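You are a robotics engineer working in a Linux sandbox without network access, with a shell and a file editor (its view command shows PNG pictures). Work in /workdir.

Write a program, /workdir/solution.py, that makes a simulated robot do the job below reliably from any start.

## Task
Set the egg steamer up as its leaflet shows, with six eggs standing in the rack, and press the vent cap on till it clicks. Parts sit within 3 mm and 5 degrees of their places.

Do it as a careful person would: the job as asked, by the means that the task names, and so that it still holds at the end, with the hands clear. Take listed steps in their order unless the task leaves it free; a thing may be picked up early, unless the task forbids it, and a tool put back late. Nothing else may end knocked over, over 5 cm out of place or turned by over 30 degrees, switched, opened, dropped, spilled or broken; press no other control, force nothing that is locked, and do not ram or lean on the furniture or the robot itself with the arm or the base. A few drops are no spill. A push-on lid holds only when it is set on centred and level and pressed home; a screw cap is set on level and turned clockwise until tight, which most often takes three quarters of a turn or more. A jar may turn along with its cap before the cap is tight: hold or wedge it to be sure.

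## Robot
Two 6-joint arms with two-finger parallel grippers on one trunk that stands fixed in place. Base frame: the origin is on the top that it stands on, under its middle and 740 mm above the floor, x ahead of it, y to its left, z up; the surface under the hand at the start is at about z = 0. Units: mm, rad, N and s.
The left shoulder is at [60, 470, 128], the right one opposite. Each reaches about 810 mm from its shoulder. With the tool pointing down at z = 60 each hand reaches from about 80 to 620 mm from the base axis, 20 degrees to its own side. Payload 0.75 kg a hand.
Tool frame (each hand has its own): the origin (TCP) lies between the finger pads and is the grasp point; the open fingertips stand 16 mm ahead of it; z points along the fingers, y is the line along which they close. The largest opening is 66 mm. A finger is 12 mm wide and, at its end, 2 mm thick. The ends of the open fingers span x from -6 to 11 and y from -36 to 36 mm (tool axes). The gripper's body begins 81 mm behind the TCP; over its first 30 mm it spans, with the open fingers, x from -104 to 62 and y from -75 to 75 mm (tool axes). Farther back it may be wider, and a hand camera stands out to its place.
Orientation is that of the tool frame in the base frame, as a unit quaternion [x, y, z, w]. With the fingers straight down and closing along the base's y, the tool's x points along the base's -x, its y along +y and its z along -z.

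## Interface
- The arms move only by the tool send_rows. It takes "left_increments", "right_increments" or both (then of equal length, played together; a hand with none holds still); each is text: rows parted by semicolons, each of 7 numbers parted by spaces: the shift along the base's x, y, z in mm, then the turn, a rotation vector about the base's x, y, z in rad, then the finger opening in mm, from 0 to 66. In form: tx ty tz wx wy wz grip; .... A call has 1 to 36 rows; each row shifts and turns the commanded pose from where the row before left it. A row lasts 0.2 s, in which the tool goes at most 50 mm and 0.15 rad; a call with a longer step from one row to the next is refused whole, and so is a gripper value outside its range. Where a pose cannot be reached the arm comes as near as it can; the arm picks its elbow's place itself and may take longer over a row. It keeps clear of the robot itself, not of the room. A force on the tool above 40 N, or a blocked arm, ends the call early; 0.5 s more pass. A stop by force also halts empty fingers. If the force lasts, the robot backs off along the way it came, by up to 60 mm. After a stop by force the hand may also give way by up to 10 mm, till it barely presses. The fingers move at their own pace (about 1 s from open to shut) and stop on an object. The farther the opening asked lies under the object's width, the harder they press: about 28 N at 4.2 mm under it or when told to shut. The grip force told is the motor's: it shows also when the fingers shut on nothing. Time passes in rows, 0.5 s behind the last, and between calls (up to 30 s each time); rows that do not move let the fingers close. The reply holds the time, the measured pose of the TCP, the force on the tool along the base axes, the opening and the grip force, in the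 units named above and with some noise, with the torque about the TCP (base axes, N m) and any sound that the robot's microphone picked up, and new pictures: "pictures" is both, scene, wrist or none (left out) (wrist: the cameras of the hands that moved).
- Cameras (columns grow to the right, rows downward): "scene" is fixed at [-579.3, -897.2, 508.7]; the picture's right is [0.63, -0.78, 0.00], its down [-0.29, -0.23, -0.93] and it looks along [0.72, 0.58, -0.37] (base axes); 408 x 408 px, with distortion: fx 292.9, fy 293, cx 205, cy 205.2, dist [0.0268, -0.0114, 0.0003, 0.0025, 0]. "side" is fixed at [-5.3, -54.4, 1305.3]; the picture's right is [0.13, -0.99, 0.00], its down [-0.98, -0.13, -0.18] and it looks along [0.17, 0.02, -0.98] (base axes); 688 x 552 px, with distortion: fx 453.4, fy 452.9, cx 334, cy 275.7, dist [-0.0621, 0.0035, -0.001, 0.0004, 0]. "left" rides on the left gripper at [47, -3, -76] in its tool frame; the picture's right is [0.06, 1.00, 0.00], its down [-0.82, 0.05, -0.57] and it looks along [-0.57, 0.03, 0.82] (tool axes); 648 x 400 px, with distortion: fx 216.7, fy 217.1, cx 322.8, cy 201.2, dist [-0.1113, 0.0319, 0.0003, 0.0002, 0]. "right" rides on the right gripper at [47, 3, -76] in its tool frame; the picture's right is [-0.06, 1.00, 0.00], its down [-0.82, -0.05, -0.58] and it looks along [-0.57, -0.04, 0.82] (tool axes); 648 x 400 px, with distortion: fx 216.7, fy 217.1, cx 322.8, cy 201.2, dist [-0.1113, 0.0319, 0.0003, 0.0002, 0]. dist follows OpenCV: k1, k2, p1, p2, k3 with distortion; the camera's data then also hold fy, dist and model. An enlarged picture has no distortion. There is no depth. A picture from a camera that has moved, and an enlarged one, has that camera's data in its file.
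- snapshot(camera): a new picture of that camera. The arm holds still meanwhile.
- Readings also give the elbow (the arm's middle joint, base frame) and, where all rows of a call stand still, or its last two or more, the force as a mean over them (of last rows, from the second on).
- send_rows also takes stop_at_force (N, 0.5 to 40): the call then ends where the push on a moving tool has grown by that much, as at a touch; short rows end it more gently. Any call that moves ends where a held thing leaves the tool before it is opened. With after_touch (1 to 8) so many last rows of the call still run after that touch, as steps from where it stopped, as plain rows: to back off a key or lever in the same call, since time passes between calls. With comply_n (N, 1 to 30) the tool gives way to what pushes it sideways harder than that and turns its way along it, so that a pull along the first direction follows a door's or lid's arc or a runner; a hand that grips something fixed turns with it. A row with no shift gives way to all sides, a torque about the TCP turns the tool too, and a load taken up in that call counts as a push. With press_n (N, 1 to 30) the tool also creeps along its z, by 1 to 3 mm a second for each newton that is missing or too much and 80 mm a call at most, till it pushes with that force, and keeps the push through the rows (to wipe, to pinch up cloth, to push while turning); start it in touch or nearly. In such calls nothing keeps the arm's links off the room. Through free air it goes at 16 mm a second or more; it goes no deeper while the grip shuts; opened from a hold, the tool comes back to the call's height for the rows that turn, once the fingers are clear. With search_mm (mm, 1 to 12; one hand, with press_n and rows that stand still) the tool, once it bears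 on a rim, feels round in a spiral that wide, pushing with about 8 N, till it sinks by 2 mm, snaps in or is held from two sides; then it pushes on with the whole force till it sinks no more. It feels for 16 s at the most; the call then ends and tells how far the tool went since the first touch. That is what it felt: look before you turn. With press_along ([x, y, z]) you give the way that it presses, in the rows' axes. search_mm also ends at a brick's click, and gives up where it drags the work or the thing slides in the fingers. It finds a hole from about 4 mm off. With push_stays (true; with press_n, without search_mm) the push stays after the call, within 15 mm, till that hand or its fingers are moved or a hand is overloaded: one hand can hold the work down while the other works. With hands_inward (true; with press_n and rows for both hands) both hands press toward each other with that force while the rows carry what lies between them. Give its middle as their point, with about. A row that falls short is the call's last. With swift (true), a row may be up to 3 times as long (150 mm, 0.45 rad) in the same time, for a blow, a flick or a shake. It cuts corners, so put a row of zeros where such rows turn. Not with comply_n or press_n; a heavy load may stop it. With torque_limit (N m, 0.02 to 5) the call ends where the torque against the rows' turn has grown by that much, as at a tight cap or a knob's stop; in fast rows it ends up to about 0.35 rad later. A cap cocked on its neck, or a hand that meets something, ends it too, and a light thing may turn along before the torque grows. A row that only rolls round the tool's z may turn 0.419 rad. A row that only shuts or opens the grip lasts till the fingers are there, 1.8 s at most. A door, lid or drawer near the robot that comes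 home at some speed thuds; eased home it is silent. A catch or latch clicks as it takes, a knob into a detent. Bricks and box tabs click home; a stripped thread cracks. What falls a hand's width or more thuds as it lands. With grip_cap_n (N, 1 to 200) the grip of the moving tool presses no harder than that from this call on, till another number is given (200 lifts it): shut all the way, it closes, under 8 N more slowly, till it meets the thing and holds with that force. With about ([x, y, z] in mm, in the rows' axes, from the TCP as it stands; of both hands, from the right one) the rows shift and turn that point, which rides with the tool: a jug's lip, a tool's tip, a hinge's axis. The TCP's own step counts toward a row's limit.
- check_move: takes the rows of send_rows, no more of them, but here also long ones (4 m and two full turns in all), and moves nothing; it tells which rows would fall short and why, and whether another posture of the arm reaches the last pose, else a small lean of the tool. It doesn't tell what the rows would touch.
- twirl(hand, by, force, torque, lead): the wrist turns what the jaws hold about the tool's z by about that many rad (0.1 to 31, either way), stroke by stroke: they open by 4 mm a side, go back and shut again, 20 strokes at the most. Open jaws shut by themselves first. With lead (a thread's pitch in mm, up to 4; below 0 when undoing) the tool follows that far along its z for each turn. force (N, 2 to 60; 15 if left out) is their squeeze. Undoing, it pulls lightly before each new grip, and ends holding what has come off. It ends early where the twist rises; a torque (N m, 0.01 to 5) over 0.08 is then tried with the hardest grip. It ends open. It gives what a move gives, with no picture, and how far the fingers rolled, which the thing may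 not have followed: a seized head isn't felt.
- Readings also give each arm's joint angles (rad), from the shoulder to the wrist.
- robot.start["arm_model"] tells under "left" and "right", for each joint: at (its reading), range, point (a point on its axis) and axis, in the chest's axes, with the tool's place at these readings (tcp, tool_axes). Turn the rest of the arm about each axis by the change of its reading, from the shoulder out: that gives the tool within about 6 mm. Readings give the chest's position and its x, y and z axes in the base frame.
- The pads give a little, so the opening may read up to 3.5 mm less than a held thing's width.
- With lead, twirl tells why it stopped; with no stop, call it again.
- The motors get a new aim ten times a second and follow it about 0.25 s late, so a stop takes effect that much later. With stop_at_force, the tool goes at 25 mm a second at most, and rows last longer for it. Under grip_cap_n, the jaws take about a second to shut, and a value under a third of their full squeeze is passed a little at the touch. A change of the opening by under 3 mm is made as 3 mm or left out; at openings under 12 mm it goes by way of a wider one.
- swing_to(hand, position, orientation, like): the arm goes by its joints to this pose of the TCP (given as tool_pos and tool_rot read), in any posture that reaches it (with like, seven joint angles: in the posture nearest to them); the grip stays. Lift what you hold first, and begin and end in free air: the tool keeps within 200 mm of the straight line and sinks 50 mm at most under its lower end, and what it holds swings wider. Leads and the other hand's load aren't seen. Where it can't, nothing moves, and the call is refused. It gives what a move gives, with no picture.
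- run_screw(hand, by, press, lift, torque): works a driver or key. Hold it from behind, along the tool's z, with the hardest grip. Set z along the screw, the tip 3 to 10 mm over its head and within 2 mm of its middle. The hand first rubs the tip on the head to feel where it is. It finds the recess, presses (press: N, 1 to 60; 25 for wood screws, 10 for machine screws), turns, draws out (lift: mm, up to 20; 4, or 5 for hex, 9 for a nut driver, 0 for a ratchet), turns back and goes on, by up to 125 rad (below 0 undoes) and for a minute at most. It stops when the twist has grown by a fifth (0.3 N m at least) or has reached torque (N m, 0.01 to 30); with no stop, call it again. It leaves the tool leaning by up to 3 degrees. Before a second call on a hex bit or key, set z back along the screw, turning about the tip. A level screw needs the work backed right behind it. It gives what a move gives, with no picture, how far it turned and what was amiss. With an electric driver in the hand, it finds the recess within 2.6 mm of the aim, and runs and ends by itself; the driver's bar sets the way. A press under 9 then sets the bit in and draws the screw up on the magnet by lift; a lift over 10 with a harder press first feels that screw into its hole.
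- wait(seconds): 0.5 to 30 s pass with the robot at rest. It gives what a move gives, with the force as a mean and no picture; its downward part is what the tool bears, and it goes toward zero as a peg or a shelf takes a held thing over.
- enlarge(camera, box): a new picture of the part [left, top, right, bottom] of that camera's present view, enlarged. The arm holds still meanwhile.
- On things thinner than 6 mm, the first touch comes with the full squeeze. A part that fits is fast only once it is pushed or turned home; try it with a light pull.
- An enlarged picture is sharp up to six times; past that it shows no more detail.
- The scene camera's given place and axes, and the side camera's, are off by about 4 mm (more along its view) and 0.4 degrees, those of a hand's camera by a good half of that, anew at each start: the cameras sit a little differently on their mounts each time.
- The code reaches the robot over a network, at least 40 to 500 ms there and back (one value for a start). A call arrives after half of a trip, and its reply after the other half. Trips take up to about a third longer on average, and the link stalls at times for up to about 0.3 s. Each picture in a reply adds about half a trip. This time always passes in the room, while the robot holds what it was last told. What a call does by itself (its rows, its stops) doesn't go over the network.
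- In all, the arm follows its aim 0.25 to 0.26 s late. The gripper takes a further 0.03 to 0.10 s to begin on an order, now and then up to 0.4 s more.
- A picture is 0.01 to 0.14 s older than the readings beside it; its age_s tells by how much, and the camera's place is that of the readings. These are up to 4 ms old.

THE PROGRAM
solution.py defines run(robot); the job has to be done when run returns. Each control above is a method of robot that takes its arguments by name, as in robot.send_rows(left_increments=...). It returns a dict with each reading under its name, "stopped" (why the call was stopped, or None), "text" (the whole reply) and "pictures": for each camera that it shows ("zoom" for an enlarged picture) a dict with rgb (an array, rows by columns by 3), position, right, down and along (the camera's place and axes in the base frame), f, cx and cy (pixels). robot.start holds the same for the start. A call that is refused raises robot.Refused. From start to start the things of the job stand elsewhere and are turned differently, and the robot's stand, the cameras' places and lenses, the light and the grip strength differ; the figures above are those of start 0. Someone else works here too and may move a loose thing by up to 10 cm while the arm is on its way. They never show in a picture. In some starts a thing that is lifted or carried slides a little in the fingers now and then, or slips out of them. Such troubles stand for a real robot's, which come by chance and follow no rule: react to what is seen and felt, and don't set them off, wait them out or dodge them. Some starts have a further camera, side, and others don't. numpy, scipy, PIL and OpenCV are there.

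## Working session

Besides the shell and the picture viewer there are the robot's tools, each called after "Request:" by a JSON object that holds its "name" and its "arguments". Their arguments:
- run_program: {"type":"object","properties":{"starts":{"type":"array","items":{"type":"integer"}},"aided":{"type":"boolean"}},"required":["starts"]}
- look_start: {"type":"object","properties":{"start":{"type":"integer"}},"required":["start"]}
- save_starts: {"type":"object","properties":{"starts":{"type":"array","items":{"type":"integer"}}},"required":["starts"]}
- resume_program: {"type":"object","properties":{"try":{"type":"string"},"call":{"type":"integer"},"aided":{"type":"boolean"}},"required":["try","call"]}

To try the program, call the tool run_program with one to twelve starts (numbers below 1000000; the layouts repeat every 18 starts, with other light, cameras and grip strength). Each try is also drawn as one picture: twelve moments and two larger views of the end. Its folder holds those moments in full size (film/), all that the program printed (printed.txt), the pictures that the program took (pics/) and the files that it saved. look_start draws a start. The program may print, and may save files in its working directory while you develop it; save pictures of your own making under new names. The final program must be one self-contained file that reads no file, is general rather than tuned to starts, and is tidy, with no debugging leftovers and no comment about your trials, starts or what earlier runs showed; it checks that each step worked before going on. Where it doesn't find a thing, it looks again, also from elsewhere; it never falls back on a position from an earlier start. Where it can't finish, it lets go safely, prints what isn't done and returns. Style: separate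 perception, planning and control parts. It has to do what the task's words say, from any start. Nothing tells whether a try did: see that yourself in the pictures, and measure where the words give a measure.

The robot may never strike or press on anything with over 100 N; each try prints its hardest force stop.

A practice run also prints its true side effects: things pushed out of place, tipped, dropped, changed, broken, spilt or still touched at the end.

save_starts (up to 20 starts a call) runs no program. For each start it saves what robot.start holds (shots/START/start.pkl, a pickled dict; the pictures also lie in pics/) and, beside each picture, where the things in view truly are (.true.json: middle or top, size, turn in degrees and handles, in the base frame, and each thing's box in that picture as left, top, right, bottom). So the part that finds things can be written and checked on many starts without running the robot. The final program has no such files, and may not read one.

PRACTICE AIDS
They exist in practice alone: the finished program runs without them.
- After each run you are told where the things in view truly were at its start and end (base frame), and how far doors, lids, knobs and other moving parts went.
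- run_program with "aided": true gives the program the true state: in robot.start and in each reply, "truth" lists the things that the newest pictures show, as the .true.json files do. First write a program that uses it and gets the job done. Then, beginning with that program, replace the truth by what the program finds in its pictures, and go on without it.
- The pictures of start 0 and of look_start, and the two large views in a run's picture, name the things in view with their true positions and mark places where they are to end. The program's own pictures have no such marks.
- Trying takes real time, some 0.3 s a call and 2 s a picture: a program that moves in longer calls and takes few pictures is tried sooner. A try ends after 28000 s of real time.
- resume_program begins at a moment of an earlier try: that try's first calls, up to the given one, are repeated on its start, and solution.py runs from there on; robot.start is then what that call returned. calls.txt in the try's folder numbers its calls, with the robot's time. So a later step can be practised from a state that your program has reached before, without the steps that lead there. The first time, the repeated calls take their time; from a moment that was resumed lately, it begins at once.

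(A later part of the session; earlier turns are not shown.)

```bash
cd /workdir; cat src/25_world.py; cat src/50_control.py
```

```text
# =============================================================================
# Perception: the estimate of the world
# =============================================================================

class Thing:
    """One part. `local` is its pose in the tool frame of its `holder` (an arm), in the
    frame of the `support` (a thing) on which it is seated, or else in the base frame."""

    def __init__(self, kind, slot):
        self.kind, self.slot = kind, slot
        self.local = self.holder = self.support = None

    def parent_pose(self):
        if self.holder:
            return self.holder.tool()
        return self.support.pose() if self.support else pose()

    def pose(self):
        return self.parent_pose() @ self.local

    def points(self):
        return apply(self.pose(), self.kind.skin)

    def as_gripped(self, edges):
        """An outline (n x 6) as it looks now: a soft part is flattened between the fingers."""
        if not (self.holder and self.kind.soft):
            return edges
        across = self.local[1, :3]
        squeeze = 1 - (self.holder.opening + 0.7) / (2 * self.kind.radius)
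        flatten = np.eye(3) - squeeze * np.outer(across, across)
        return np.c_[edges[:, :3] @ flatten, unit(edges[:, 3:] @ flatten)]


class ArmEstimate:
    """Where one arm's tool and camera truly are, given its joint readings.

    The errors are slices of the filter's state: offsets of the joints, their sag
    under gravity, the seat of the arm and of its camera, and a residue that is
    forgotten as the arm travels.
    """

    JOINTS, SAG, MOUNT, CAMERA, RESIDUE = (slice(0, 6), slice(6, 9), slice(9, 15),
                                           slice(15, 21), slice(21, 27))
    RESIDUE_SIGMA = np.array([0.5, 0.5, 0.5, 0.003, 0.003, 0.002])
    SIGMA = np.r_[[0.025] * 6, [0.012] * 3, [1.5] * 3, [0.004] * 3, [2.5] * 3, [0.004] * 3,
                  RESIDUE_SIGMA]

    def __init__(self, start, hand, errors, slot):
        self.linkage = Linkage(start, hand)
        self.errors, self.slot = errors, slot
        self.residue_slot = slice(slot.start + self.RESIDUE.start, slot.stop)
        given = Picture(hand, start["pictures"][hand]).given
        self.camera_seat = inverse(self.linkage.start_tool) @ given
        self.q = self.linkage.solve(self.linkage.start_tool)
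        self.opening = start[hand + "_width"]

    @staticmethod
    def loads(q):
        """Rough gravity torque on the three pitch joints, as a 6 x 3 matrix."""
        upper, fore = np.sin(q[1]), np.sin(q[1] + q[2])
        hand = fore * np.cos(q[4]) + np.cos(q[1] + q[2]) * np.sin(q[4]) * np.cos(q[3])
        loads = np.zeros((6, 3))
        loads[1, 0], loads[2, 1], loads[4, 2] = upper + 0.7 * fore, fore + 0.3 * hand, hand
        return loads

    def _true_joints(self, q):
        return q + self.errors[self.JOINTS] + self.loads(q) @ self.errors[self.SAG]

    def _mount(self):
        shoulder = pose(origin=self.linkage.shoulder)
        return nudged(shoulder, self.errors[self.MOUNT]) @ inverse(shoulder)

    def tool(self, q=None):
        joints = self._true_joints(self.q if q is None else q)
        return nudged(self._mount() @ self.linkage.tool(joints), self.errors[self.RESIDUE])

    def camera(self, q=None):
        return self.tool(q) @ nudged(self.camera_seat, self.errors[self.CAMERA])

    def solve(self, tool):
        """The joint readings at which the tool truly has this pose, as far as the joints go."""
        joints = self.linkage.solve(inverse(self._mount()) @ nudged(tool, -self.errors[self.RESIDUE]))
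        q = joints
        for _ in range(2):
            q = q + joints - self._true_joints(q)
        return np.clip(q, *(self.linkage.limits + (0.04, -0.04)).T)

    def tool_slopes(self, point):
        """Twist of the tool, about a point, for a unit change of each error."""
        origin = self.tool()[:3, 3]
        joints = lever(origin, point) @ self.linkage.jacobian(self._true_joints(self.q))
        return np.c_[joints, joints @ self.loads(self.q), lever(self.linkage.shoulder, point),
                     np.zeros((6, 6)), lever(origin, point)]

    def camera_slopes(self, point):
        slopes = self.tool_slopes(point)
        slopes[:, self.CAMERA] = lever(self.camera()[:3, 3], point) @ in_parent_axes(self.tool())
        return slopes


class World:
    """Kalman filter over the errors of arms and fixed cameras and the poses of things."""

    MOST_THINGS = 24
    FIXED_CAMERA_SIGMA = np.array([5, 5, 8, 0.007, 0.007, 0.007])

    def __init__(self, start):
        arm_size = len(ArmEstimate.SIGMA)
        sigmas = np.r_[ArmEstimate.SIGMA, ArmEstimate.SIGMA, self.FIXED_CAMERA_SIGMA,
                       self.FIXED_CAMERA_SIGMA, np.ones(6 * self.MOST_THINGS)]
        self.errors, self.covariance = np.zeros(len(sigmas)), np.diag(sigmas ** 2)
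        self.arms = {}
        for number, hand in enumerate(("left", "right")):
            slot = slice(number * arm_size, (number + 1) * arm_size)
            self.arms[hand] = ArmEstimate(start, hand, self.errors[slot], slot)
        slots = [slice(i, i + 6) for i in range(2 * arm_size, len(sigmas), 6)]
        self.fixed_cameras = {"side": slots[0], "scene": slots[1]}
        self.free_slots = slots[2:]
        self.things = []

    # ---- bookkeeping

    def add(self, kind, frame, doubt):
        thing = Thing(kind, self.free_slots.pop())
        self.things.append(thing)
        self.restart(thing, frame, doubt)
        return thing

    def forget(self, thing):
        self.things.remove(thing)
        self.free_slots.append(thing.slot)

    def restart(self, thing, local, doubt, holder=None, support=None):
        """Give a thing a new pose that owes nothing to earlier pictures."""
        thing.local, thing.holder, thing.support = local, holder, support
        self.covariance[thing.slot], self.covariance[:, thing.slot] = 0, 0
        self.covariance[thing.slot, thing.slot] = doubt

    def loosen(self, thing, doubt):
        self.covariance[thing.slot, thing.slot] += doubt

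    def unsettle(self, hand):
        """Allow for an arm being farther from its estimate than is usual."""
        arm = self.arms[hand]
        self.covariance[arm.residue_slot, arm.residue_slot] += np.diag((3 * arm.RESIDUE_SIGMA) ** 2)

    def jostle(self):
        """Allow for the steamer, and the rack that lies loose in it, having been touched."""
        for thing in self.steamer():
            if thing.kind in (BASE, RACK):
                self.loosen(thing, spread(0.2, 0, 0, 0.0015))

    def all_of(self, kind):
        return [thing for thing in self.things if thing.kind is kind]

    def loose(self, kind):
        return [thing for thing in self.all_of(kind) if not thing.support]

    def seated(self, kind):
        return [thing for thing in self.all_of(kind) if thing.support]

    def steamer(self):
        """The base and all that is seated on it."""
        return self.all_of(BASE) + [thing for thing in self.things if thing.support]

    def held(self):
        return next((thing for thing in self.things if thing.holder), None)

    def arm_moved(self, hand, q):
        """Take a new joint reading; the arm's residue fades with the way it has gone."""
        arm = self.arms[hand]
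        way = twist_between(arm.linkage.tool(arm.q), arm.linkage.tool(q))
        kept = np.exp(-(np.linalg.norm(way[:3]) + 200 * np.linalg.norm(way[3:])) / 200)
        part = arm.residue_slot
        self.errors[part] *= kept
        self.covariance[part] *= kept
        self.covariance[:, part] *= kept
        self.covariance[part, part] += (1 - kept ** 2) * np.diag(arm.RESIDUE_SIGMA ** 2)
        arm.q = q

    # ---- what a camera sees

    def camera_pose(self, picture):
        if picture.camera in self.arms:
            return self.arms[picture.camera].camera()
        return nudged(picture.given, self.errors[self.fixed_cameras[picture.camera]])

    def behind_fingers(self, hand, points):
        """Which points the fingers hide from the hand's own camera."""
        arm = self.arms[hand]
        to_camera = inverse(arm.camera())
        seen = apply(to_camera, points)
        flat = seen[:, :2] / np.maximum(seen[:, 2:], 1)
        hidden = np.zeros(len(points), bool)
        for corners in finger_hulls(arm.opening):
            corners = apply(to_camera @ arm.tool(), corners)
            hull = cv2.convexHull(np.float32(corners[:, :2] / np.maximum(corners[:, 2:], 3)))[:, 0]
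            sides = unit(np.roll(hull, -1, 0) - hull)
            outside = (flat[:, None] - hull) * np.c_[sides[:, 1], -sides[:, 0]]
            hidden |= outside.sum(2).max(1) < 0.025
        return hidden

    def in_view(self, picture, points, bodies):
        """Which points of the first of some (kind, pose) bodies show in a picture."""
        camera = self.camera_pose(picture)
        shown = picture.shows(apply(inverse(camera), points))
        if picture.camera in self.arms:
            shown &= ~self.behind_fingers(picture.camera, points)
        steps = np.r_[np.arange(1.5, 30, 1.5), np.arange(30, 150, 2.5)]
        for other, (kind, frame) in enumerate(bodies):
            starts = apply(inverse(frame), points[shown])
            toward = apply(inverse(frame), camera[:3, 3]) - starts
            rays = starts[:, None] + steps[:, None] * unit(toward)[:, None]
            near = ((np.hypot(rays[..., 0], rays[..., 1]) < kind.radius)
                    & (rays[..., 2] > kind.bottom) & (rays[..., 2] < kind.top)
                    & (steps < np.linalg.norm(toward, axis=1)[:, None]))
            near[near] = kind.clearance(rays[near], opaque_only=True) < (0.2 if other else -0.6)
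            shown[shown] = ~near.any(1)
        return shown

    def bodies_near(self, frame, reach, but=None):
        poses = [(thing.kind, thing.pose()) for thing in self.things if thing is not but]
        return [(kind, other) for kind, other in poses
                if distance(other, frame) < reach + kind.radius]

    def visible_outline(self, picture, kind, frame, bodies):
        """The visible edges of a part, and their share of those that face the camera."""
        eye = apply(inverse(frame), self.camera_pose(picture)[:3, 3])
        edges = kind.outline(eye)
        shown = self.in_view(picture, apply(frame, edges[:, :3]), [(kind, frame)] + bodies)
        return edges[shown], shown.mean()

    # ---- measuring

    def _slopes(self, picture, point, thing=None):
        """Twist about `point` of a thing against the camera, for each entry of the state."""
        slopes = np.zeros((6, len(self.errors)))
        if picture.camera in self.arms:
            arm = self.arms[picture.camera]
            slopes[:, arm.slot] = -arm.camera_slopes(point)
        else:
            slopes[:, self.fixed_cameras[picture.camera]] = -lever(picture.given[:3, 3], point)
        while thing:
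            slopes[:, thing.slot] = (lever(thing.pose()[:3, 3], point)
                                     @ in_parent_axes(thing.parent_pose()))
            if thing.holder:
                slopes[:, thing.holder.slot] += thing.holder.tool_slopes(point)
            thing = thing.support
        return slopes

    def _update(self, slopes, weight, pull):
        cross = self.covariance @ slopes.T
        gain = cross @ np.linalg.inv(np.eye(6) + weight @ slopes @ cross)
        self.errors += gain @ pull
        self.covariance -= gain @ weight @ cross.T
        self.covariance = (self.covariance + self.covariance.T) / 2
        for thing in self.things:
            thing.local = nudged(thing.local, self.errors[thing.slot])
            self.errors[thing.slot] = 0

    def _fit(self, picture, outline_at, frame, slopes, doubt=0):
        prior = slopes @ self.covariance @ slopes.T + doubt + EdgeFitter.FLOOR
        return EdgeFitter(picture, self.camera_pose(picture)).fit(outline_at, frame, prior)

    def try_out(self, picture, kind, frame, doubt, thing=None):
        """Fit a part that is guessed to be at a pose, without taking the result in."""
        bodies = self.bodies_near(frame, kind.radius + 70, thing)

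        def outline_at(at):
            edges, share = self.visible_outline(picture, kind, at, bodies)
            return thing.as_gripped(edges) if thing else edges, share

        return self._fit(picture, outline_at, frame, self._slopes(picture, frame[:3, 3], thing), doubt)

    def measure(self, picture, thing, doubt=np.zeros((6, 6))):
        """Fit a known thing, allowing for a further doubt about its local pose."""
        axes = in_parent_axes(thing.parent_pose())
        return self.try_out(picture, thing.kind, thing.pose(), axes @ doubt @ axes.T, thing)

    def outline_of(self, picture, thing):
        """The visible edges of a known thing, and their share of those that face the camera."""
        frame = thing.pose()
        bodies = self.bodies_near(frame, thing.kind.radius + 70, thing)
        return self.visible_outline(picture, thing.kind, frame, bodies)

    def measure_together(self, picture, things, doubt=0):
        """Fit things as one rigid outline that moves with the first.

        Such a fit is hard to mislead but not fine. There is none if too little shows.
        """
        frame, edges = things[0].pose(), []
        for thing in things:
            own, relative = self.outline_of(picture, thing)[0], inverse(frame) @ thing.pose()
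            edges.append(np.c_[apply(relative, own[:, :3]), own[:, 3:] @ relative[:3, :3].T])
        edges = np.vstack(edges)
        if len(edges) <= 80:
            return None
        slopes = self._slopes(picture, frame[:3, 3], things[0])
        fit = self._fit(picture, lambda at: (edges, 1.0), frame, slopes, doubt)
        return fit.blunted(spread(1.0, 1.0, 0.005, 0.005))

    def accept(self, picture, thing, fit):
        self._update(self._slopes(picture, thing.pose()[:3, 3], thing), fit.weight, fit.pull)

    def sight_fingers(self, picture):
        """Learn how a hand camera sits from where its own fingertips show."""
        arm = self.arms[picture.camera]
        tool, edges = arm.tool(), finger_edges(arm.opening)
        slopes = self._slopes(picture, tool[:3, 3])
        slopes[:, arm.slot] += arm.tool_slopes(tool[:3, 3])
        fit = self._fit(picture, lambda at: (edges, 1.0), tool, slopes)
        if fit.score > 0.55:
            self._update(slopes, fit.weight, fit.pull)


# =============================================================================
# Control
# =============================================================================

class Mishap(Exception):
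    """A step went wrong in a way that another try may mend."""


def joint_path(corners, steps):
    """Postures from each of some postures to the next, in so many steps."""
    return np.vstack([np.linspace(a, b, steps, endpoint=False)
                      for a, b in zip(corners, corners[1:])] + corners[-1:])


class Hand:
    """Moves one arm, making up for the sag and the friction of its joints.

    A joint stays put until its command has crossed a dead band, so each aim lies half
    that band beyond the goal. `command` is the pose that the robot is thought to hold.
    """

    SAG = (0.015, 0.0083, 0.005)            # of the pitch joints, per unit of their load
    SAG_AT_REST = (0.011, 0.008, 0.0)       # less, as friction holds a sinking joint up
    STILL_ROWS = 3                          # rows in which the joints catch up
    RUN_UP = 9.0                            # height from which a pose is approached anew
    ROW = "%.1f %.1f %.1f %.3f %.3f %.3f %.1f"

    def __init__(self, robot, world, name):
        self.robot, self.world, self.name = robot, world, name
        self.arm = world.arms[name]
        self.linkage = self.arm.linkage
        self.command = self._command_at_rest()
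        self.opening, self.push = 66.0, 0.0
        self.clicked = self.lost_load = False

    def _command_at_rest(self):
        return self.linkage.tool(self.arm.q - self.arm.loads(self.arm.q) @ self.SAG_AT_REST)

    def _read(self, reply):
        reading = pose(Rotation.from_quat(reply[self.name + "_tool_rot"]).as_matrix(),
                       reply[self.name + "_tool_pos"])
        self.world.arm_moved(self.name, self.linkage.solve(reading))
        self.arm.opening = reply[self.name + "_width"]
        self.push = reply[self.name + "_contact_force"][2]
        self.clicked |= any(sound in str(reply.get("heard")) for sound in ("snap", "click"))
        self.lost_load |= "left the tool" in str(reply["stopped"])

    def _row(self, command):
        """The row that leads on to a command, in the whole steps that the robot takes."""
        step = twist_between(self.command, command)
        step = np.r_[step[:3].round(1), step[3:].round(3)]
        self.command = nudged(self.command, step)
        return self.ROW % (*step, self.opening)

    def _send(self, commands, **options):
        """Play one row for each commanded pose; a call that ends early is a mishap."""
        for first in range(0, len(commands), 36):
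            before = self.command
            options[self.name + "_increments"] = ";".join(map(self._row, commands[first:first + 36]))
            try:
                reply = self.robot.send_rows(**options)
            except self.robot.Refused as refusal:
                self.command = before
                raise Mishap("a move of the %s hand was refused: %s" % (self.name, refusal))
            self._read(reply)
            if reply["stopped"] or "out of reach" in reply["text"] or "short by" in reply["text"]:
                self.command = self._command_at_rest()
                raise Mishap("the %s hand was %s" % (self.name, reply["stopped"] or "out of reach"))

    def _aim(self, q, sense):
        """The joint commands that bring the joints to `q` if they turn in the given senses."""
        loads = self.arm.loads(q)
        band = 1e-3 * np.array([2.4, 2.3 + 9.2 * abs(loads[1, 0]), 6.3, 2.0, 2.6, 2.6])
        return q - loads @ self.SAG + sense * band

    def _paced(self, aims, pace):
        """Poses along a path of joint commands, easing in and out; pace in mm a row."""
        path = joint_path([self.linkage.solve(self.command)] + aims, 12)
        poses = [self.linkage.tool(q) for q in path]
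        steps = np.array([twist_between(a, b) for a, b in zip(poses, poses[1:])])
        sizes = np.maximum(np.linalg.norm(steps[:, :3], axis=1) / pace,
                           np.linalg.norm(steps[:, 3:], axis=1) / min(0.13, pace / 200))
        along = np.r_[0, np.cumsum(sizes + 1e-9)]
        speeds = np.r_[0.4, np.ones(int(np.ceil(max(0, along[-1] - 1.1)))), 0.55, 0.15,
                       np.zeros(self.STILL_ROWS)]
        marks = np.cumsum(speeds) / speeds.sum() * along[-1]
        return [self.linkage.tool(q)
                for q in np.transpose([np.interp(marks, along, joint) for joint in path.T])]

    def may_follow(self, tools, opening):
        """Whether the robot would go through true tool poses without shying from its own body."""
        corners = [self.linkage.solve(self.command)] + [self._aim(self.arm.solve(tool), 0) for tool in tools]
        poses = [self.linkage.tool(q) for q in joint_path(corners, 36 // len(tools))]
        rows = ";".join(self.ROW % (*twist_between(a, b), opening) for a, b in zip(poses, poses[1:]))
        try:
            return "body" not in self.robot.check_move(**{self.name + "_increments": rows})["text"]
        except self.robot.Refused:
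            return True

    def follow(self, tools, pace):
        """Go through true tool poses, and learn from where the arm comes to rest."""
        last, aims = self.arm.q, []
        for q in map(self.arm.solve, tools):
            moving = np.abs(q - last) > 0.001
            aims.append(self._aim(q, np.sign(q - last) * moving))
            last = np.where(moving, q, last)
        self._send(self._paced(aims, pace))
        miss, most = twist_between(self.arm.tool(q), self.arm.tool()), np.repeat([2.5, 0.012], 3)
        self.command = nudged(self.command, 0.4 * np.clip(miss, -most, most))
        if np.abs(miss / most).max() > 8:
            raise Mishap("the %s hand did not get where it was sent" % self.name)

    def straight(self, goal, pace=15.0):
        """Go to a true tool pose along a straight line."""
        start = self.arm.tool()
        way = twist_between(start, goal)
        shares = np.linspace(0, 1, 2 + int(np.linalg.norm(way[:3]) / 20))[1:]
        self.follow([nudged(start, share * way) for share in shares], pace)

    def settle(self, goal, across, up, tries, pace=15.0, point=(0, 0, 0)):
        """Come down to a pose, anew if need be, till `point` (tool frame) is close to its place."""
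        self.straight(goal, pace)
        for _ in range(tries - 1):
            miss = apply(self.arm.tool(), point) - apply(goal, point)
            if np.hypot(*miss[:2]) < across and abs(miss[2]) < up:
                break
            self.follow([shifted(goal, self.RUN_UP * UP), goal], pace)

    def drag(self, goal):
        """Slide what is held to a pose close by, pulling harder as long as it lags."""
        for _ in range(5):
            self.straight(goal, 3)
            if distance(self.arm.tool(), goal) < 0.4:
                break

    def bed_in(self, goal):
        """Sink slowly to a pose and move once round it, so that what is held finds its groove."""
        self.straight(goal, 4)
        angles = np.arange(7) * np.pi / 3
        self.follow([shifted(goal, turn_z(angle) @ (1.5, 0, 0)) for angle in angles] + [goal], 2.5)

    def set_fingers(self, opening, force=200):
        self.opening, self.lost_load = opening, False
        self._send([self.command], grip_cap_n=force)

    def holds(self, kind):
        return not self.lost_load and GRIPS[kind].fits(self.arm.opening)

    def press(self, force):
        """Push down ever harder, up to a force, and ease off. Returns whether something clicked."""
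        start, height = self.command, self.arm.tool()[2, 3]
        self.clicked = False
        for depth in np.arange(4, 70, 4):
            self._send([shifted(start, (lag - depth) * UP) for lag in (2, 0, 0, 0, 0)])
            if self.clicked or self.push > force:
                break
        sunk = height - self.arm.tool()[2, 3]
        self._send([shifted(start, -way * UP) for way in np.linspace(depth, sunk, 6)]
                   + [shifted(start, -sunk * UP)] * self.STILL_ROWS)
        return self.clicked
```

```bash
cd /workdir; grep -n "RACK_HOLES\|^EGG\b\|^EGG =\|^RACK =" -A6 src/10_models.py | head -90; cat dev/show.py; cat dev/ed.py; ls dev runs | tail -80 | tr '\n' ' '
```

```text
141:RACK_HOLES = [(x, y) for x in (0, -59, 59) for y in (-29, 29)]
142-TIER_HOLES = [(-50, 0), (50, 0)]
143-TIER_VENTS = [(x, y) for x in (-15.8, 15.8) for y in (-45.9, 45.9)]
144-
145-BASE = Kind(
146-    "steamer base",
147-    [Solid([(-9, 0), (43, 0), (43, 47), (40.5, 51), (36.4, 51), (33.75, 46.5), (33.75, 43),
--
154:RACK = Kind(
155-    "egg rack",
156:    [block(29, 0, 3, core=STACK_CORE, holes=[(x, y, 18.6) for x, y in RACK_HOLES]),
157-     block(2.5, 3, 34, core=(22.5, 0))],
158:    [rim(29, 3)] + [ring(18.55, 3, at=hole) for hole in RACK_HOLES],
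159:    [hollow(ring(18.65, -0.2, at=hole)) for hole in RACK_HOLES])
160-COLLAR = Kind(
161-    "clear collar",
162-    [Solid([(30, 0), (33, 0), (33, 60), (30, 60)], STACK_CORE, clear=True),
163-     Solid([(33, 54), (35.5, 54), (35.5, 60), (33, 60)], STACK_CORE)],
164-    [rim(35.5, 60), rim(33, 60)], [hollow(rim(33, 54)), rim(35.5, 54)])
165-TIER = Kind(
--
182:EGG = Kind("egg", [Solid(egg_profile())], lathes=[egg_profile()], count=6)
183-CUP = Kind(
184-    "omelette cup",
185-    [Solid([(-9, 0), (22, 0), (24, 7), (28, 7), (28, 26), (25.2, 26), (22.3, 10), (20, 3), (-9, 3)])],
186-    [ring(28.05, 26, step=2), ring(25.2, 26, step=2)],
187-    [ring(28.1, 7.2, step=2), hollow(ring(20.1, 3.5, step=4))], count=2, soft=True)
188-CAP = Kind(
--
194:    [ring(12, 22, (80, 48), step=4.0)] + [ring(18.7, 22, at=hole) for hole in RACK_HOLES])
195-
196-FINGERTIP = np.array([3.0, 0.0, 16.0])      # midway between the fingertips, in the tool frame
197-
198-
199-def finger_corners(side, opening, back):
200-    """Corners of a finger's section, `back` behind its tip, in the tool frame."""
"""show.py run n1 n2 ... : overlays of logged fits (red = fitted, blue = prior if -p)"""
import sys,os;sys.path.insert(0,'/workdir/dev')
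from replay import *
KN={k.name:k for k in KIND.values()}
class Fake(World):
    def __init__(s,l):
        s.l=l;s.things=[]
        class A:
            opening=l['opening']
            def camera(a): return l['camT']
            def tool(a): return l['tool']
        s.arms={l['cam']:A()} if l['tool'] is not None else {}
    def camera_pose(s,p): return s.l['camT']
def pic(l):
    d=dict(l['pic']);d['rgb']=cv2.imdecode(d['rgb'],1);return Picture(l['cam'],d)
def edges(l,p,T):
    return Fake(l).visible_outline(p,KN[l['kind']],T,[(KN[k],B) for k,B in l['bodies']])
def refit(l,p=None):
    p=p or pic(l);return EdgeFitter(p,l['camT']).fit(lambda at:edges(l,p,at),l['T0'],l['S']+EdgeFitter.FLOOR)
def draw(im,l,p,T,col,k=2):
    e,_=edges(l,p,T)
    for u in p.project(apply(inverse(l['camT'])@T,e[:,:3])): cv2.circle(im,tuple(int(v) for v in np.round(((u+.5)*k-.5)*16)),20,col,-1,cv2.LINE_AA,4)
def load(run):
    d=sorted(glob.glob(f'/workdir/runs/{run}*'))[0];L,P,T=pickle.load(open(d+'/fits.pkl','rb'))
    for l in L: l['pic']=P[l['n']]
    return L
if __name__=='__main__':
    L=load(sys.argv[1]);ims=[];lab=[]
    for n in [int(a) for a in sys.argv[2:] if a[0]!='-']:
        ls=[l for l in L if l['n']==n];p=pic(ls[0]);im=cv2.resize((255*(p.rgb/255)**.85).astype(np.uint8),None,fx=2,fy=2,interpolation=cv2.INTER_CUBIC);t='#%d '%n
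        for l,c in zip(ls,[(255,0,0),(0,200,0),(255,0,255),(0,200,200)]*9):
            if '-p' in sys.argv: draw(im,l,p,l['T0'],(0,0,255))
            if '-r' in sys.argv:
                f=refit(l,p);l['T']=f and nudged(l['T0'],f.twist);l['score']=f and f.score
            if l['T'] is not None:
                if '-n' not in sys.argv: draw(im,l,p,l['T'],c)
                t+='%s %.2f '%(l['kind'],l['score'])
        ims.append(im);lab.append(t)
    c=2 if len(ims)<=6 else 3
    W=int(os.environ.get('W',1400));mont(ims,'/workdir/tmp/m0.png',c,W//c,int(W//c*.62),labels=lab)
def sub(path,a,b):
    s=open(path).read();assert s.count(a)==1,(path,a[:60],s.count(a));open(path,'w').write(s.replace(a,b))
def between(path,a,b,new):
    s=open(path).read();i=s.index(a);j=s.index(b,i) if b else len(s);open(path,'w').write(s[:i]+new+s[j:])
G,M,F,D,W,E,P,C,J=['/workdir/src/'+x+'.py' for x in '00_geometry 10_models 20_fitting 22_finding 25_world 30_eyes 40_planning 50_control 60_job'.split()]
x_drop.py x_self.py x_self2.py  runs: 002_start0 004_start1 005_start1 006_start10 006_start2 007_start12 007_start3 008_start3 009_start3 010_start3 011_start3 012_start3 013_start0 013_start1 013_start10 013_start11 013_start13 013_start2 013_start4 013_start5 013_start6 013_start7 013_start8 013_start9 014_start3 015_start3 016_start0 016_start1 016_start10 016_start13 016_start3 016_start7 017_start1 018_start1 019_start1 020_start1 020_start3 020_start5 021_start1 022_start10 023_start10 023_start3 024_start10 024_start3 025_start10 025_start5 026_start10 027_start0 027_start10 027_start13 027_start7 028_start13 029_start1 029_start13 029_start2 029_start4 030_start4 031_start4 031_start6 031_start8 031_start9 032_start11 032_start12 032_start14 032_start15 032_start16 032_start17 033_start12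 034_start10 034_start11 034_start16 035_start1 035_start10 035_start11 035_start6 
```

```bash
cd /workdir; cat src/20_fitting.py; for r in runs/035*; do echo $r; grep -E "STANCE" $r/dev.txt | cut -c1-150 | tail -32; done
```

```text
# =============================================================================
# Perception: pictures and edge fitting
# =============================================================================

def edge_field(rgb, blur=1.0):
    """Colour gradients of a picture (6 channels) and the level of their noise."""
    tones = cv2.GaussianBlur(16 * np.sqrt(rgb.astype(np.float32) + 8), (0, 0), blur)
    gradients = np.dstack([cv2.Sobel(tones, -1, 1, 0), cv2.Sobel(tones, -1, 0, 1)]) / 8
    strength = np.linalg.norm(gradients[::3, ::3], axis=2)
    return gradients, max(1.5, 2.0 * np.median(strength[strength > 0]))


def direction_field(gradients, noise):
    """Edge direction at each pixel as (cos, sin) of twice its angle, faded where weak."""
    gx, gy = gradients[..., :3], gradients[..., 3:]
    field = np.dstack([(gx * gx - gy * gy).sum(2), 2 * (gx * gy).sum(2)])
    return field / (np.linalg.norm(field, axis=2, keepdims=True) + np.float32(2 * noise ** 2))


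def doubled(normals):
    """Directions as (cos, sin) of twice their angle, which makes their sign immaterial."""
    return np.c_[normals[:, 0] ** 2 - normals[:, 1] ** 2, 2 * normals.prod(1)]


def sample(image, pixels):
    """Values of an image of any number of channels at a 2-D grid of pixel positions."""
    grid = pixels.astype(np.float32)
    return np.dstack([cv2.remap(image[..., i:i + 3], grid, None, cv2.INTER_LINEAR)
                      for i in range(0, image.shape[2], 3)])


class Picture:
    """One picture with its lens. `given` is the camera's pose as the robot reads it."""

    def __init__(self, camera, data):
        self.camera, self.rgb = camera, data["rgb"]
        self.size = np.array(self.rgb.shape[1::-1])
        self.focal = np.array([data["f"], data.get("fy", data["f"])])
        self.centre = np.array([data["cx"], data["cy"]])
        self.lens = np.array(data.get("dist", np.zeros(5)), float)
        axes = np.transpose([data["right"], data["down"], data["along"]])
        self.given = pose(Rotation.from_matrix(axes).as_matrix(), data["position"])
        self._edges, self._directions = None, {}

    def project(self, points):
        """Pixels of points given in the camera's frame."""
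        flat = np.clip(points[..., :2] / np.maximum(points[..., 2:], 1e-3), -3, 3)
        x, y = flat[..., 0], flat[..., 1]
        k1, k2, p1, p2, k3 = self.lens
        r2 = x * x + y * y
        gain = 1 + r2 * (k1 + r2 * (k2 + r2 * k3))
        bent = np.stack([x * gain + 2 * p1 * x * y + p2 * (r2 + 2 * x * x),
                         y * gain + p1 * (r2 + 2 * y * y) + 2 * p2 * x * y], -1)
        return bent * self.focal + self.centre

    def shows(self, points, border=3):
        pixels = self.project(points)
        inside = ((pixels > border) & (pixels < self.size - 1 - border)).all(-1)
        return inside & (points[..., 2] > 10)

    @property
    def edges(self):
        if self._edges is None:
            self._edges = edge_field(self.rgb)
        return self._edges

    def directions(self, blur):
        if blur not in self._directions:
            self._directions[blur] = cv2.GaussianBlur(direction_field(*self.edges), (0, 0), blur)
        return self._directions[blur]


@dataclass
class Fit:
    """Result of an edge fit, as a twist of the thing about its origin."""
    twist: np.ndarray       # best guess, prior included
    weight: np.ndarray      # information matrix of the picture alone
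    pull: np.ndarray        # information vector of the picture alone
    score: float            # how much of the visible outline lies on edges, 0 to 1
    weakest: float          # the same for those edges whose direction fares worst
    seen: float             # how much of the outline was in view, 0 to 1

    def blunted(self, doubt):
        """The same fit, trusted no further than a covariance."""
        damping = np.linalg.inv(np.eye(6) + self.weight @ doubt)
        return replace(self, weight=damping @ self.weight, pull=damping @ self.pull)


class EdgeFitter:
    """Fits the pose of an outline to the edges of one picture."""

    HYPOTHESES = 6000
    FLOOR = spread(0.12, 0.2, 0.002, 0.001)     # no fit is trusted further than this

    def __init__(self, picture, camera_pose):
        self.picture = picture
        self.to_camera = inverse(camera_pose)

    def fit(self, outline_at, start, prior):
        """`outline_at(pose)` gives the visible edges (n x 6, own frame) and their share."""
        edges, _ = outline_at(start)
        if len(edges) < 12:
            return None
        firmness = np.linalg.inv(prior)
        fits = [self._refine(outline_at, start, firmness, guess)
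                for guess in self._search(edges[::len(edges) // 160 + 1], start, prior)]
        return max(filter(None, fits), default=None,
                   key=lambda fit: fit.score - 0.002 * fit.twist @ firmness @ fit.twist)

    def _refine(self, outline_at, start, firmness, twist):
        """Robust least squares on the distances to the nearest edges."""
        for number, window in enumerate((6, 4, 3, 3, 2.5, 2.5)):
            if number in (0, 3):
                edges, seen = outline_at(nudged(start, twist))
                if len(edges) < 12:
                    return None
            pixels, normals, motion, scale = self._image(edges, nudged(start, twist))
            slopes = np.einsum("ni,nij->nj", normals, motion)
            window = window * np.maximum(1, 0.4 * scale)
            offsets, strength = self._nearest_edges(pixels, normals, window)
            wanted = offsets + slopes @ twist
            variance = (0.3 ** 2 + (0.25 * scale) ** 2) * max(1, len(edges) / 20)
            for _ in range(4):
                misfit = wanted - slopes @ twist
                trust = strength / (1 + (misfit / (0.3 * window)) ** 2) / variance
                weight, pull = (slopes.T * trust) @ slopes, (slopes.T * trust) @ wanted
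                twist = np.linalg.solve(weight + firmness, pull)
        matched = strength * np.exp(-(misfit / (0.55 * window)) ** 2)
        by_direction = np.linalg.solve(normals.T @ normals + 0.02 * len(edges) * np.eye(2),
                                       (normals.T * matched) @ normals)
        weakest = np.linalg.eigvals(by_direction).real.min()
        return Fit(twist, weight, pull, matched.mean(), weakest, seen).blunted(self.FLOOR)

    def _image(self, edges, frame):
        """Pixels, normals, pixel motion for a twist, and pixels per mm of edge points."""
        def pixels_of(points):
            return self.picture.project(apply(self.to_camera, points))

        points = apply(frame, edges[:, :3])
        pixels = pixels_of(points)
        shift = np.stack([pixels_of(points + 0.01 * axis) - pixels for axis in np.eye(3)], -1) * 100
        along = unit(np.einsum("nij,nj->ni", shift, edges[:, 3:] @ frame[:3, :3].T))
        spin = np.cross((points - frame[:3, 3])[:, None], shift)
        scale = self.picture.focal[0] / np.maximum(apply(self.to_camera, points)[:, 2], 10)
        return pixels, np.c_[-along[:, 1], along[:, 0]], np.concatenate([shift, spin], -1), scale

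    def _search(self, edges, start, prior):
        """A few promising twists from grids over the prior, from coarse to fine."""
        _, normals, motion, _ = self._image(edges, start)
        root = np.linalg.cholesky(prior)
        effect = np.einsum("ni,nij->nj", normals, motion) @ root / np.sqrt(len(edges))
        _, pixels_per_sigma, modes = np.linalg.svd(effect, full_matrices=False)
        pixels_per_sigma = np.maximum(pixels_per_sigma, 1e-6)
        to_twist = root @ modes.T / pixels_per_sigma     # from a shift of the outline in pixels

        def ranked(middle, reach, blur):
            steps = np.floor(reach / (1.6 * blur))
            grid = 1.6 * blur * np.array(
                list(itertools.product(*(np.arange(-n, n + 1) for n in steps))))
            pixels, normals, motion, _ = self._image(edges, nudged(start, to_twist @ middle))
            moved = (grid @ (motion @ to_twist).reshape(-1, 6).T).reshape(len(grid), -1, 2)
            field = sample(self.picture.directions(blur), pixels + moved)
            match = field.reshape(len(grid), -1) @ doubled(normals).ravel() / len(edges)
            unlikely = np.square((middle + grid) / pixels_per_sigma).sum(1)
            return middle + grid[np.argsort(0.004 / blur * unlikely - match)]

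        reach, coarsest = 3 * pixels_per_sigma, 1.0
        while np.prod(2 * np.floor(reach / (1.6 * coarsest)) + 1) > self.HYPOTHESES:
            coarsest *= 1.5
        guesses, rest = [], ranked(np.zeros(6), reach, coarsest)
        while len(rest) and len(guesses) < (5 if coarsest > 2 else 2):
            best, blur = rest[0], coarsest
            rest = rest[np.abs(rest - best).max(1) > 3.3 * coarsest]
            while blur > 1.0:
                blur = max(1.0, blur / 1.5 ** 2)
                near = np.where(np.arange(6) < 3, 4.9, 1.7) * blur
                best = ranked(best, np.minimum(reach, near), blur)[0]
            guesses.append(to_twist @ best)
        return guesses

    def _nearest_edges(self, pixels, normals, window):
        """Offset along each normal to the most plausible edge, and that edge's strength."""
        gradients, noise = self.picture.edges
        steps = np.linspace(-1, 1, 21)
        found = sample(gradients, pixels[:, None] + (window[:, None] * steps)[..., None]
                       * normals[:, None])
        nx, ny = normals[:, None, :1], normals[:, None, 1:]
        across = np.linalg.norm(found[..., :3] * nx + found[..., 3:] * ny, axis=2)
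        along = np.linalg.norm(found[..., :3] * ny - found[..., 3:] * nx, axis=2)
        before, here, after = across[:, :-2], across[:, 1:-1], across[:, 2:]
        crisp = np.maximum(here - along[:, 1:-1], 0) * ((here >= before) & (here > after))
        strength = crisp ** 2 / (crisp ** 2 + noise ** 2)
        appeal = crisp / (crisp + noise) * np.exp(-1.5 * steps[1:-1] ** 2)
        pick = np.arange(len(pixels)), np.argmax(appeal, 1)
        curve = np.minimum(before[pick] - 2 * here[pick] + after[pick], -1e-6)
        fine = np.clip(0.5 * (before[pick] - after[pick]) / curve, -1, 1)
        return (steps[1:-1][pick[1]] + 0.1 * fine) * window, strength[pick]


runs/035_start1
 127| 306  STANCE seated [206. -41.  60.]  | err [-0.5  0.7 -0.7] lean 1 true tilt 1 yawerr 0.0
 194| 467  STANCE seated [265. -44.  59.]  | err [-0.8  1.7 -0.4] lean 0 true tilt 0 yawerr 0.0
 221| 545  STANCE loose [132. 202.  21.]  | err [-2.7 -0.8 -0.4] lean 98 true tilt 97 yawerr 0.0
 249| 618  STANCE seated [208.  16.  59.]  | err [-2.6  1.  -0.2] lean 1 true tilt 0 yawerr 0.0
 276| 698  STANCE loose [399. 206.  21.]  | err [-2.   0.3 -1. ] lean 94 true tilt 93 yawerr 0.0
 302| 768  STANCE seated [267.  14.  60.]  | err [-2.5  0.7 -0.7] lean 5 true tilt 4 yawerr 0.0
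 308| 792  STANCE loose [122. 207.  79.]  | err [-90.8  41.   58.6] lean 46 true tilt 93 yawerr 0.0
 324| 850  STANCE loose [213. 169.  22.]  | err [-2.3  0.5 -0.7] lean 94 true tilt 93 yawerr 0.0
 351| 921  STANCE loose [143. 282.  20.]  | err [-2.6 -1.3 -1. ] lean 100 true tilt 99 yawerr 0.0
 378| 987  STANCE loose [120. 285.  22.]  | err [-2.5 -1.5 -0.5] lean 105 true tilt 105 yawerr 0.0
 407|1053  STANCE loose [102. 290.  25.]  | err [ 1.  -5.1  4.4] lean 69 true tilt 109 yawerr 0.0
 449|1158  STANCE loose [267.  73.  60.]  | err [-3.3  1.3  4.2] lean 18 true tilt 171 yawerr 0.0
 473|1210  STANCE seated [208.  75.  61.]  | err [-3.4  2.6  5.2] lean 10 true tilt 173 yawerr 0.0
 514|1301  STANCE loose [208.  73.  58.]  | err [-3.4 -0.1  1.2] lean 10 true tilt 168 yawerr 0.0
 545|1373  STANCE seated [209.  76.  59.]  | err [-2.4 -0.1  2.8] lean 7 true tilt 172 yawerr 0.0
 585|1468  STANCE seated [209.  75.  58.]  | err [-2.8  0.2  2.3] lean 8 true tilt 172 yawerr 0.0
runs/035_start10
 107| 241  STANCE loose [183. -19.  61.]  | err [1.4 0.7 0. ] lean 74 true tilt 73 yawerr 0.0
 131| 292  STANCE seated [184. -19.  60.]  | err [ 2.1 -0.4  0.6] lean 1 true tilt 1 yawerr 0.0
 182| 384  STANCE seated [243. -23.  59.]  | err [ 2.  -0.1 -0.4] lean 1 true tilt 1 yawerr 0.0
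 242| 489  STANCE seated [301. -25.  60.]  | err [ 1.8 -0.1 -0.2] lean 1 true tilt 1 yawerr 0.0
 271| 559  STANCE loose [304.  32.  62.]  | err [2.6 0.  0.7] lean 73 true tilt 72 yawerr 0.0
 298| 622  STANCE loose [100. 329.  22.]  | err [ 1.8 -0.5  0.4] lean 77 true tilt 76 yawerr 0.0
 325| 683  STANCE seated [304.  33.  60.]  | err [2.5 0.  0.1] lean 0 true tilt 1 yawerr 0.0
 331| 701  STANCE loose [297. 158.  22.]  | err [ 3.2 -0.   0.5] lean 96 true tilt 96 yawerr 0.0
 338| 727  STANCE loose [235. 223.  22.]  | err [ 2.7 -0.6 -0.3] lean 107 true tilt 107 yawerr 0.0
 363| 783  STANCE loose [270. 262.  22.]  | err [1.7 0.1 0.5] lean 98 true tilt 99 yawerr 0.0
 387| 835  STANCE loose [295. 159.  22.]  | err [ 2.4 -0.2 -0.8] lean 106 true tilt 106 yawerr 0.0
 411| 884  STANCE loose [269. 256.  22.]  | err [ 3.3 -0.5  0.5] lean 99 true tilt 99 yawerr 0.0
 436| 936  STANCE loose [270. 255.  22.]  | err [ 2.7 -0.5 -0.2] lean 92 true tilt 92 yawerr 0.0
 463|1002  STANCE seated [187.  40.  60.]  | err [ 2.4 -0.1 -0.4] lean 1 true tilt 1 yawerr 0.0
 487|1048  STANCE loose [294. 186.  22.]  | err [ 5.4 -1.3 -0.2] lean 93 true tilt 109 yawerr 0.0
 514|1110  STANCE loose [288. 207.  20.]  | err [ 3.2 -0.2 -1.4] lean 101 true tilt 99 yawerr 0.0
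 539|1158  STANCE loose [287. 260.  17.]  | err [ 2.1 -0.1 -3.6] lean 45 true tilt 104 yawerr 0.0
runs/035_start11
 134| 314  STANCE seated [184. -66.  60.]  | err [-6.8  0.6  0. ] lean 1 true tilt 1 yawerr 0.0
 180| 414  STANCE seated [236. -89.  60.]  | err [-7.7  0.8 -0.5] lean 2 true tilt 2 yawerr 0.0
 225| 520  STANCE seated [208. -11.  59.]  | err [-7.5 -0.1 -0.1] lean 0 true tilt 0 yawerr 0.0
 270| 619  STANCE seated [260. -35.  59.]  | err [-7.1  0.4 -0.3] lean 2 true tilt 2 yawerr 0.0
 300| 694  STANCE seated [231.  42.  60.]  | err [-7.7  0.8 -0.4] lean 4 true tilt 4 yawerr 0.0
 306| 719  STANCE loose [247. 146.  21.]  | err [-6.5  0.1 -0.2] lean 95 true tilt 95 yawerr 0.0
 331| 780  STANCE loose [194. 256.  21.]  | err [-5.4 -0.4  0. ] lean 98 true tilt 99 yawerr 0.0
 358| 841  STANCE loose [170. 284.  22.]  | err [-5.5 -0.6 -0.5] lean 105 true tilt 104 yawerr 0.0
 382| 894  STANCE loose [167. 289.  23.]  | err [-6.1  0.1 -0.1] lean 110 true tilt 109 yawerr 0.0
 411| 960  STANCE loose [170. 286.  22.]  | err [-5.4 -0.  -0.3] lean 105 true tilt 104 yawerr 0.0
runs/035_start6
 111| 237  STANCE loose [208.  21.  59.]  | err [-1.4  2.4 -0.2] lean 10 true tilt 11 yawerr 0.0
 136| 291  STANCE seated [200. -37.  59.]  | err [-1.4  3.3 -0.6] lean 1 true tilt 1 yawerr 0.0
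 170| 382  STANCE loose [257. -42.  64.]  | err [-1.4  2.4  0.7] lean 96 true tilt 96 yawerr 0.0
 205| 467  STANCE seated [257. -46.  60.]  | err [-0.3  2.1  0. ] lean 1 true tilt 2 yawerr 0.0
 255| 598  STANCE seated [207.  21.  60.]  | err [-0.8  2.3 -0.9] lean 1 true tilt 1 yawerr 0.0
 282| 673  STANCE loose [287.   7.  69.]  | err [-1.9  3.  -0.9] lean 109 true tilt 108 yawerr 0.0
 333| 797  STANCE seated [264.  15.  59.]  | err [-1.4  2.6 -0.5] lean 1 true tilt 1 yawerr 0.0
 339| 816  STANCE loose [292. 235.  22.]  | err [-0.8  3.1 -1. ] lean 104 true tilt 105 yawerr 0.0
 346| 842  STANCE loose [198. 173.  23.]  | err [-1.8  3.1 -0.1] lean 117 true tilt 120 yawerr 0.0
 373| 910  STANCE loose [194. 282.  21.]  | err [-0.6  2.1  0.1] lean 97 true tilt 98 yawerr 0.0
 403| 983  STANCE loose [196. 278.  21.]  | err [ 0.   2.5 -0.9] lean 92 true tilt 92 yawerr 0.0
 431|1050  STANCE loose [291. 237.  20.]  | err [ 1.7  3.8 -2.2] lean 95 true tilt 108 yawerr 0.0
 459|1128  STANCE seated [271.  74.  59.]  | err [-1.3  3.5 -1.2] lean 6 true tilt 6 yawerr 0.0
 485|1186  STANCE seated [270.  76.  58.]  | err [-1.4  2.9 -1.1] lean 3 true tilt 3 yawerr 0.0
 533|1295  STANCE loose [191. 280.  20.]  | err [ 0.1  1.9 -1. ] lean 99 true tilt 99 yawerr 0.0
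 562|1361  STANCE loose [195. 279.  20.]  | err [-0.6  2.1 -1.7] lean 92 true tilt 93 yawerr 0.0
 592|1431  STANCE loose [197. 284.  21.]  | err [-0.2  1.6 -0.8] lean 99 true tilt 99 yawerr 0.0
```

```bash
cd /workdir; cat dev/replay.py | head -30; sed -n 1,121p src/00_geometry.py | grep -n "def " ; grep -n "def egg_profile" -A14 src/10_models.py; cat build.sh
```

```text
import sys;sys.path.insert(0,'/workdir/dev');sys.path.insert(0,'/workdir')
import sol,pickle,glob,time,json
from sol import *
from mont import mont
from tools_truth import truth
np.set_printoptions(suppress=True,linewidth=200,precision=2)
KIND={'steamer base':BASE,'water dish':DISH,'egg rack':RACK,'clear collar':COLLAR,'upper tier':TIER,'steamer lid':LID,'white egg':EGG,'omelette cup':CUP,'vent cap':CAP}
def T_of(o):
    k=KIND[o['name']];T=pose(turn_z(np.radians(o['yaw'])),[*o['centre'][:2],o['foot_top_z'][0]-k.bottom])
    if k is BASE: T=T@pose(origin=(0,2,0))
    return T
32:def pose(rotation=None, origin=(0, 0, 0)):
40:def inverse(frame):
45:def apply(frame, points):
49:def turn(vector):
53:def turn_y(angle):
58:def turn_z(angle):
63:def nudged(frame, twist):
68:def shifted(frame, shift):
72:def twist_between(start, end):
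77:def lever(about, point):
85:def in_parent_axes(frame):
90:def spread(across, up, tilt, yaw):
95:def unit(vectors):
99:def wrapped(angle, period=2 * np.pi):
103:def heading(frame):
107:def lean(frame):
112:def bearing(start, end):
117:def distance(a, b):
136:def egg_profile():
137-    angles = np.linspace(-np.pi / 2, np.pi / 2, 37)
138-    return np.c_[21.5 * np.cos(angles), np.where(angles < 0, 25.5, 30.5) * np.sin(angles)]
139-
140-
141-RACK_HOLES = [(x, y) for x in (0, -59, 59) for y in (-29, 29)]
142-TIER_HOLES = [(-50, 0), (50, 0)]
143-TIER_VENTS = [(x, y) for x in (-15.8, 15.8) for y in (-45.9, 45.9)]
144-
145-BASE = Kind(
146-    "steamer base",
147-    [Solid([(-9, 0), (43, 0), (43, 47), (40.5, 51), (36.4, 51), (33.75, 46.5), (33.75, 43),
148-            (23.9, 43), (22, 40), (22, 20), (-9, 20)], STACK_CORE)],
149-    [rim(40.55, 51), rim(36.45, 51), rim(23.9, 43), ring(20.3, 20.3, (49.7, 19.7))])
150-DISH = Kind(
#!/bin/bash
# build.sh [extra files]: concatenates src parts (and dev extras) into solution.py / dev/sol.py
cd /workdir
cat src/[0-9]*.py > dev/sol.py
cat src/[0-9]*.py "$@" > solution.py
```

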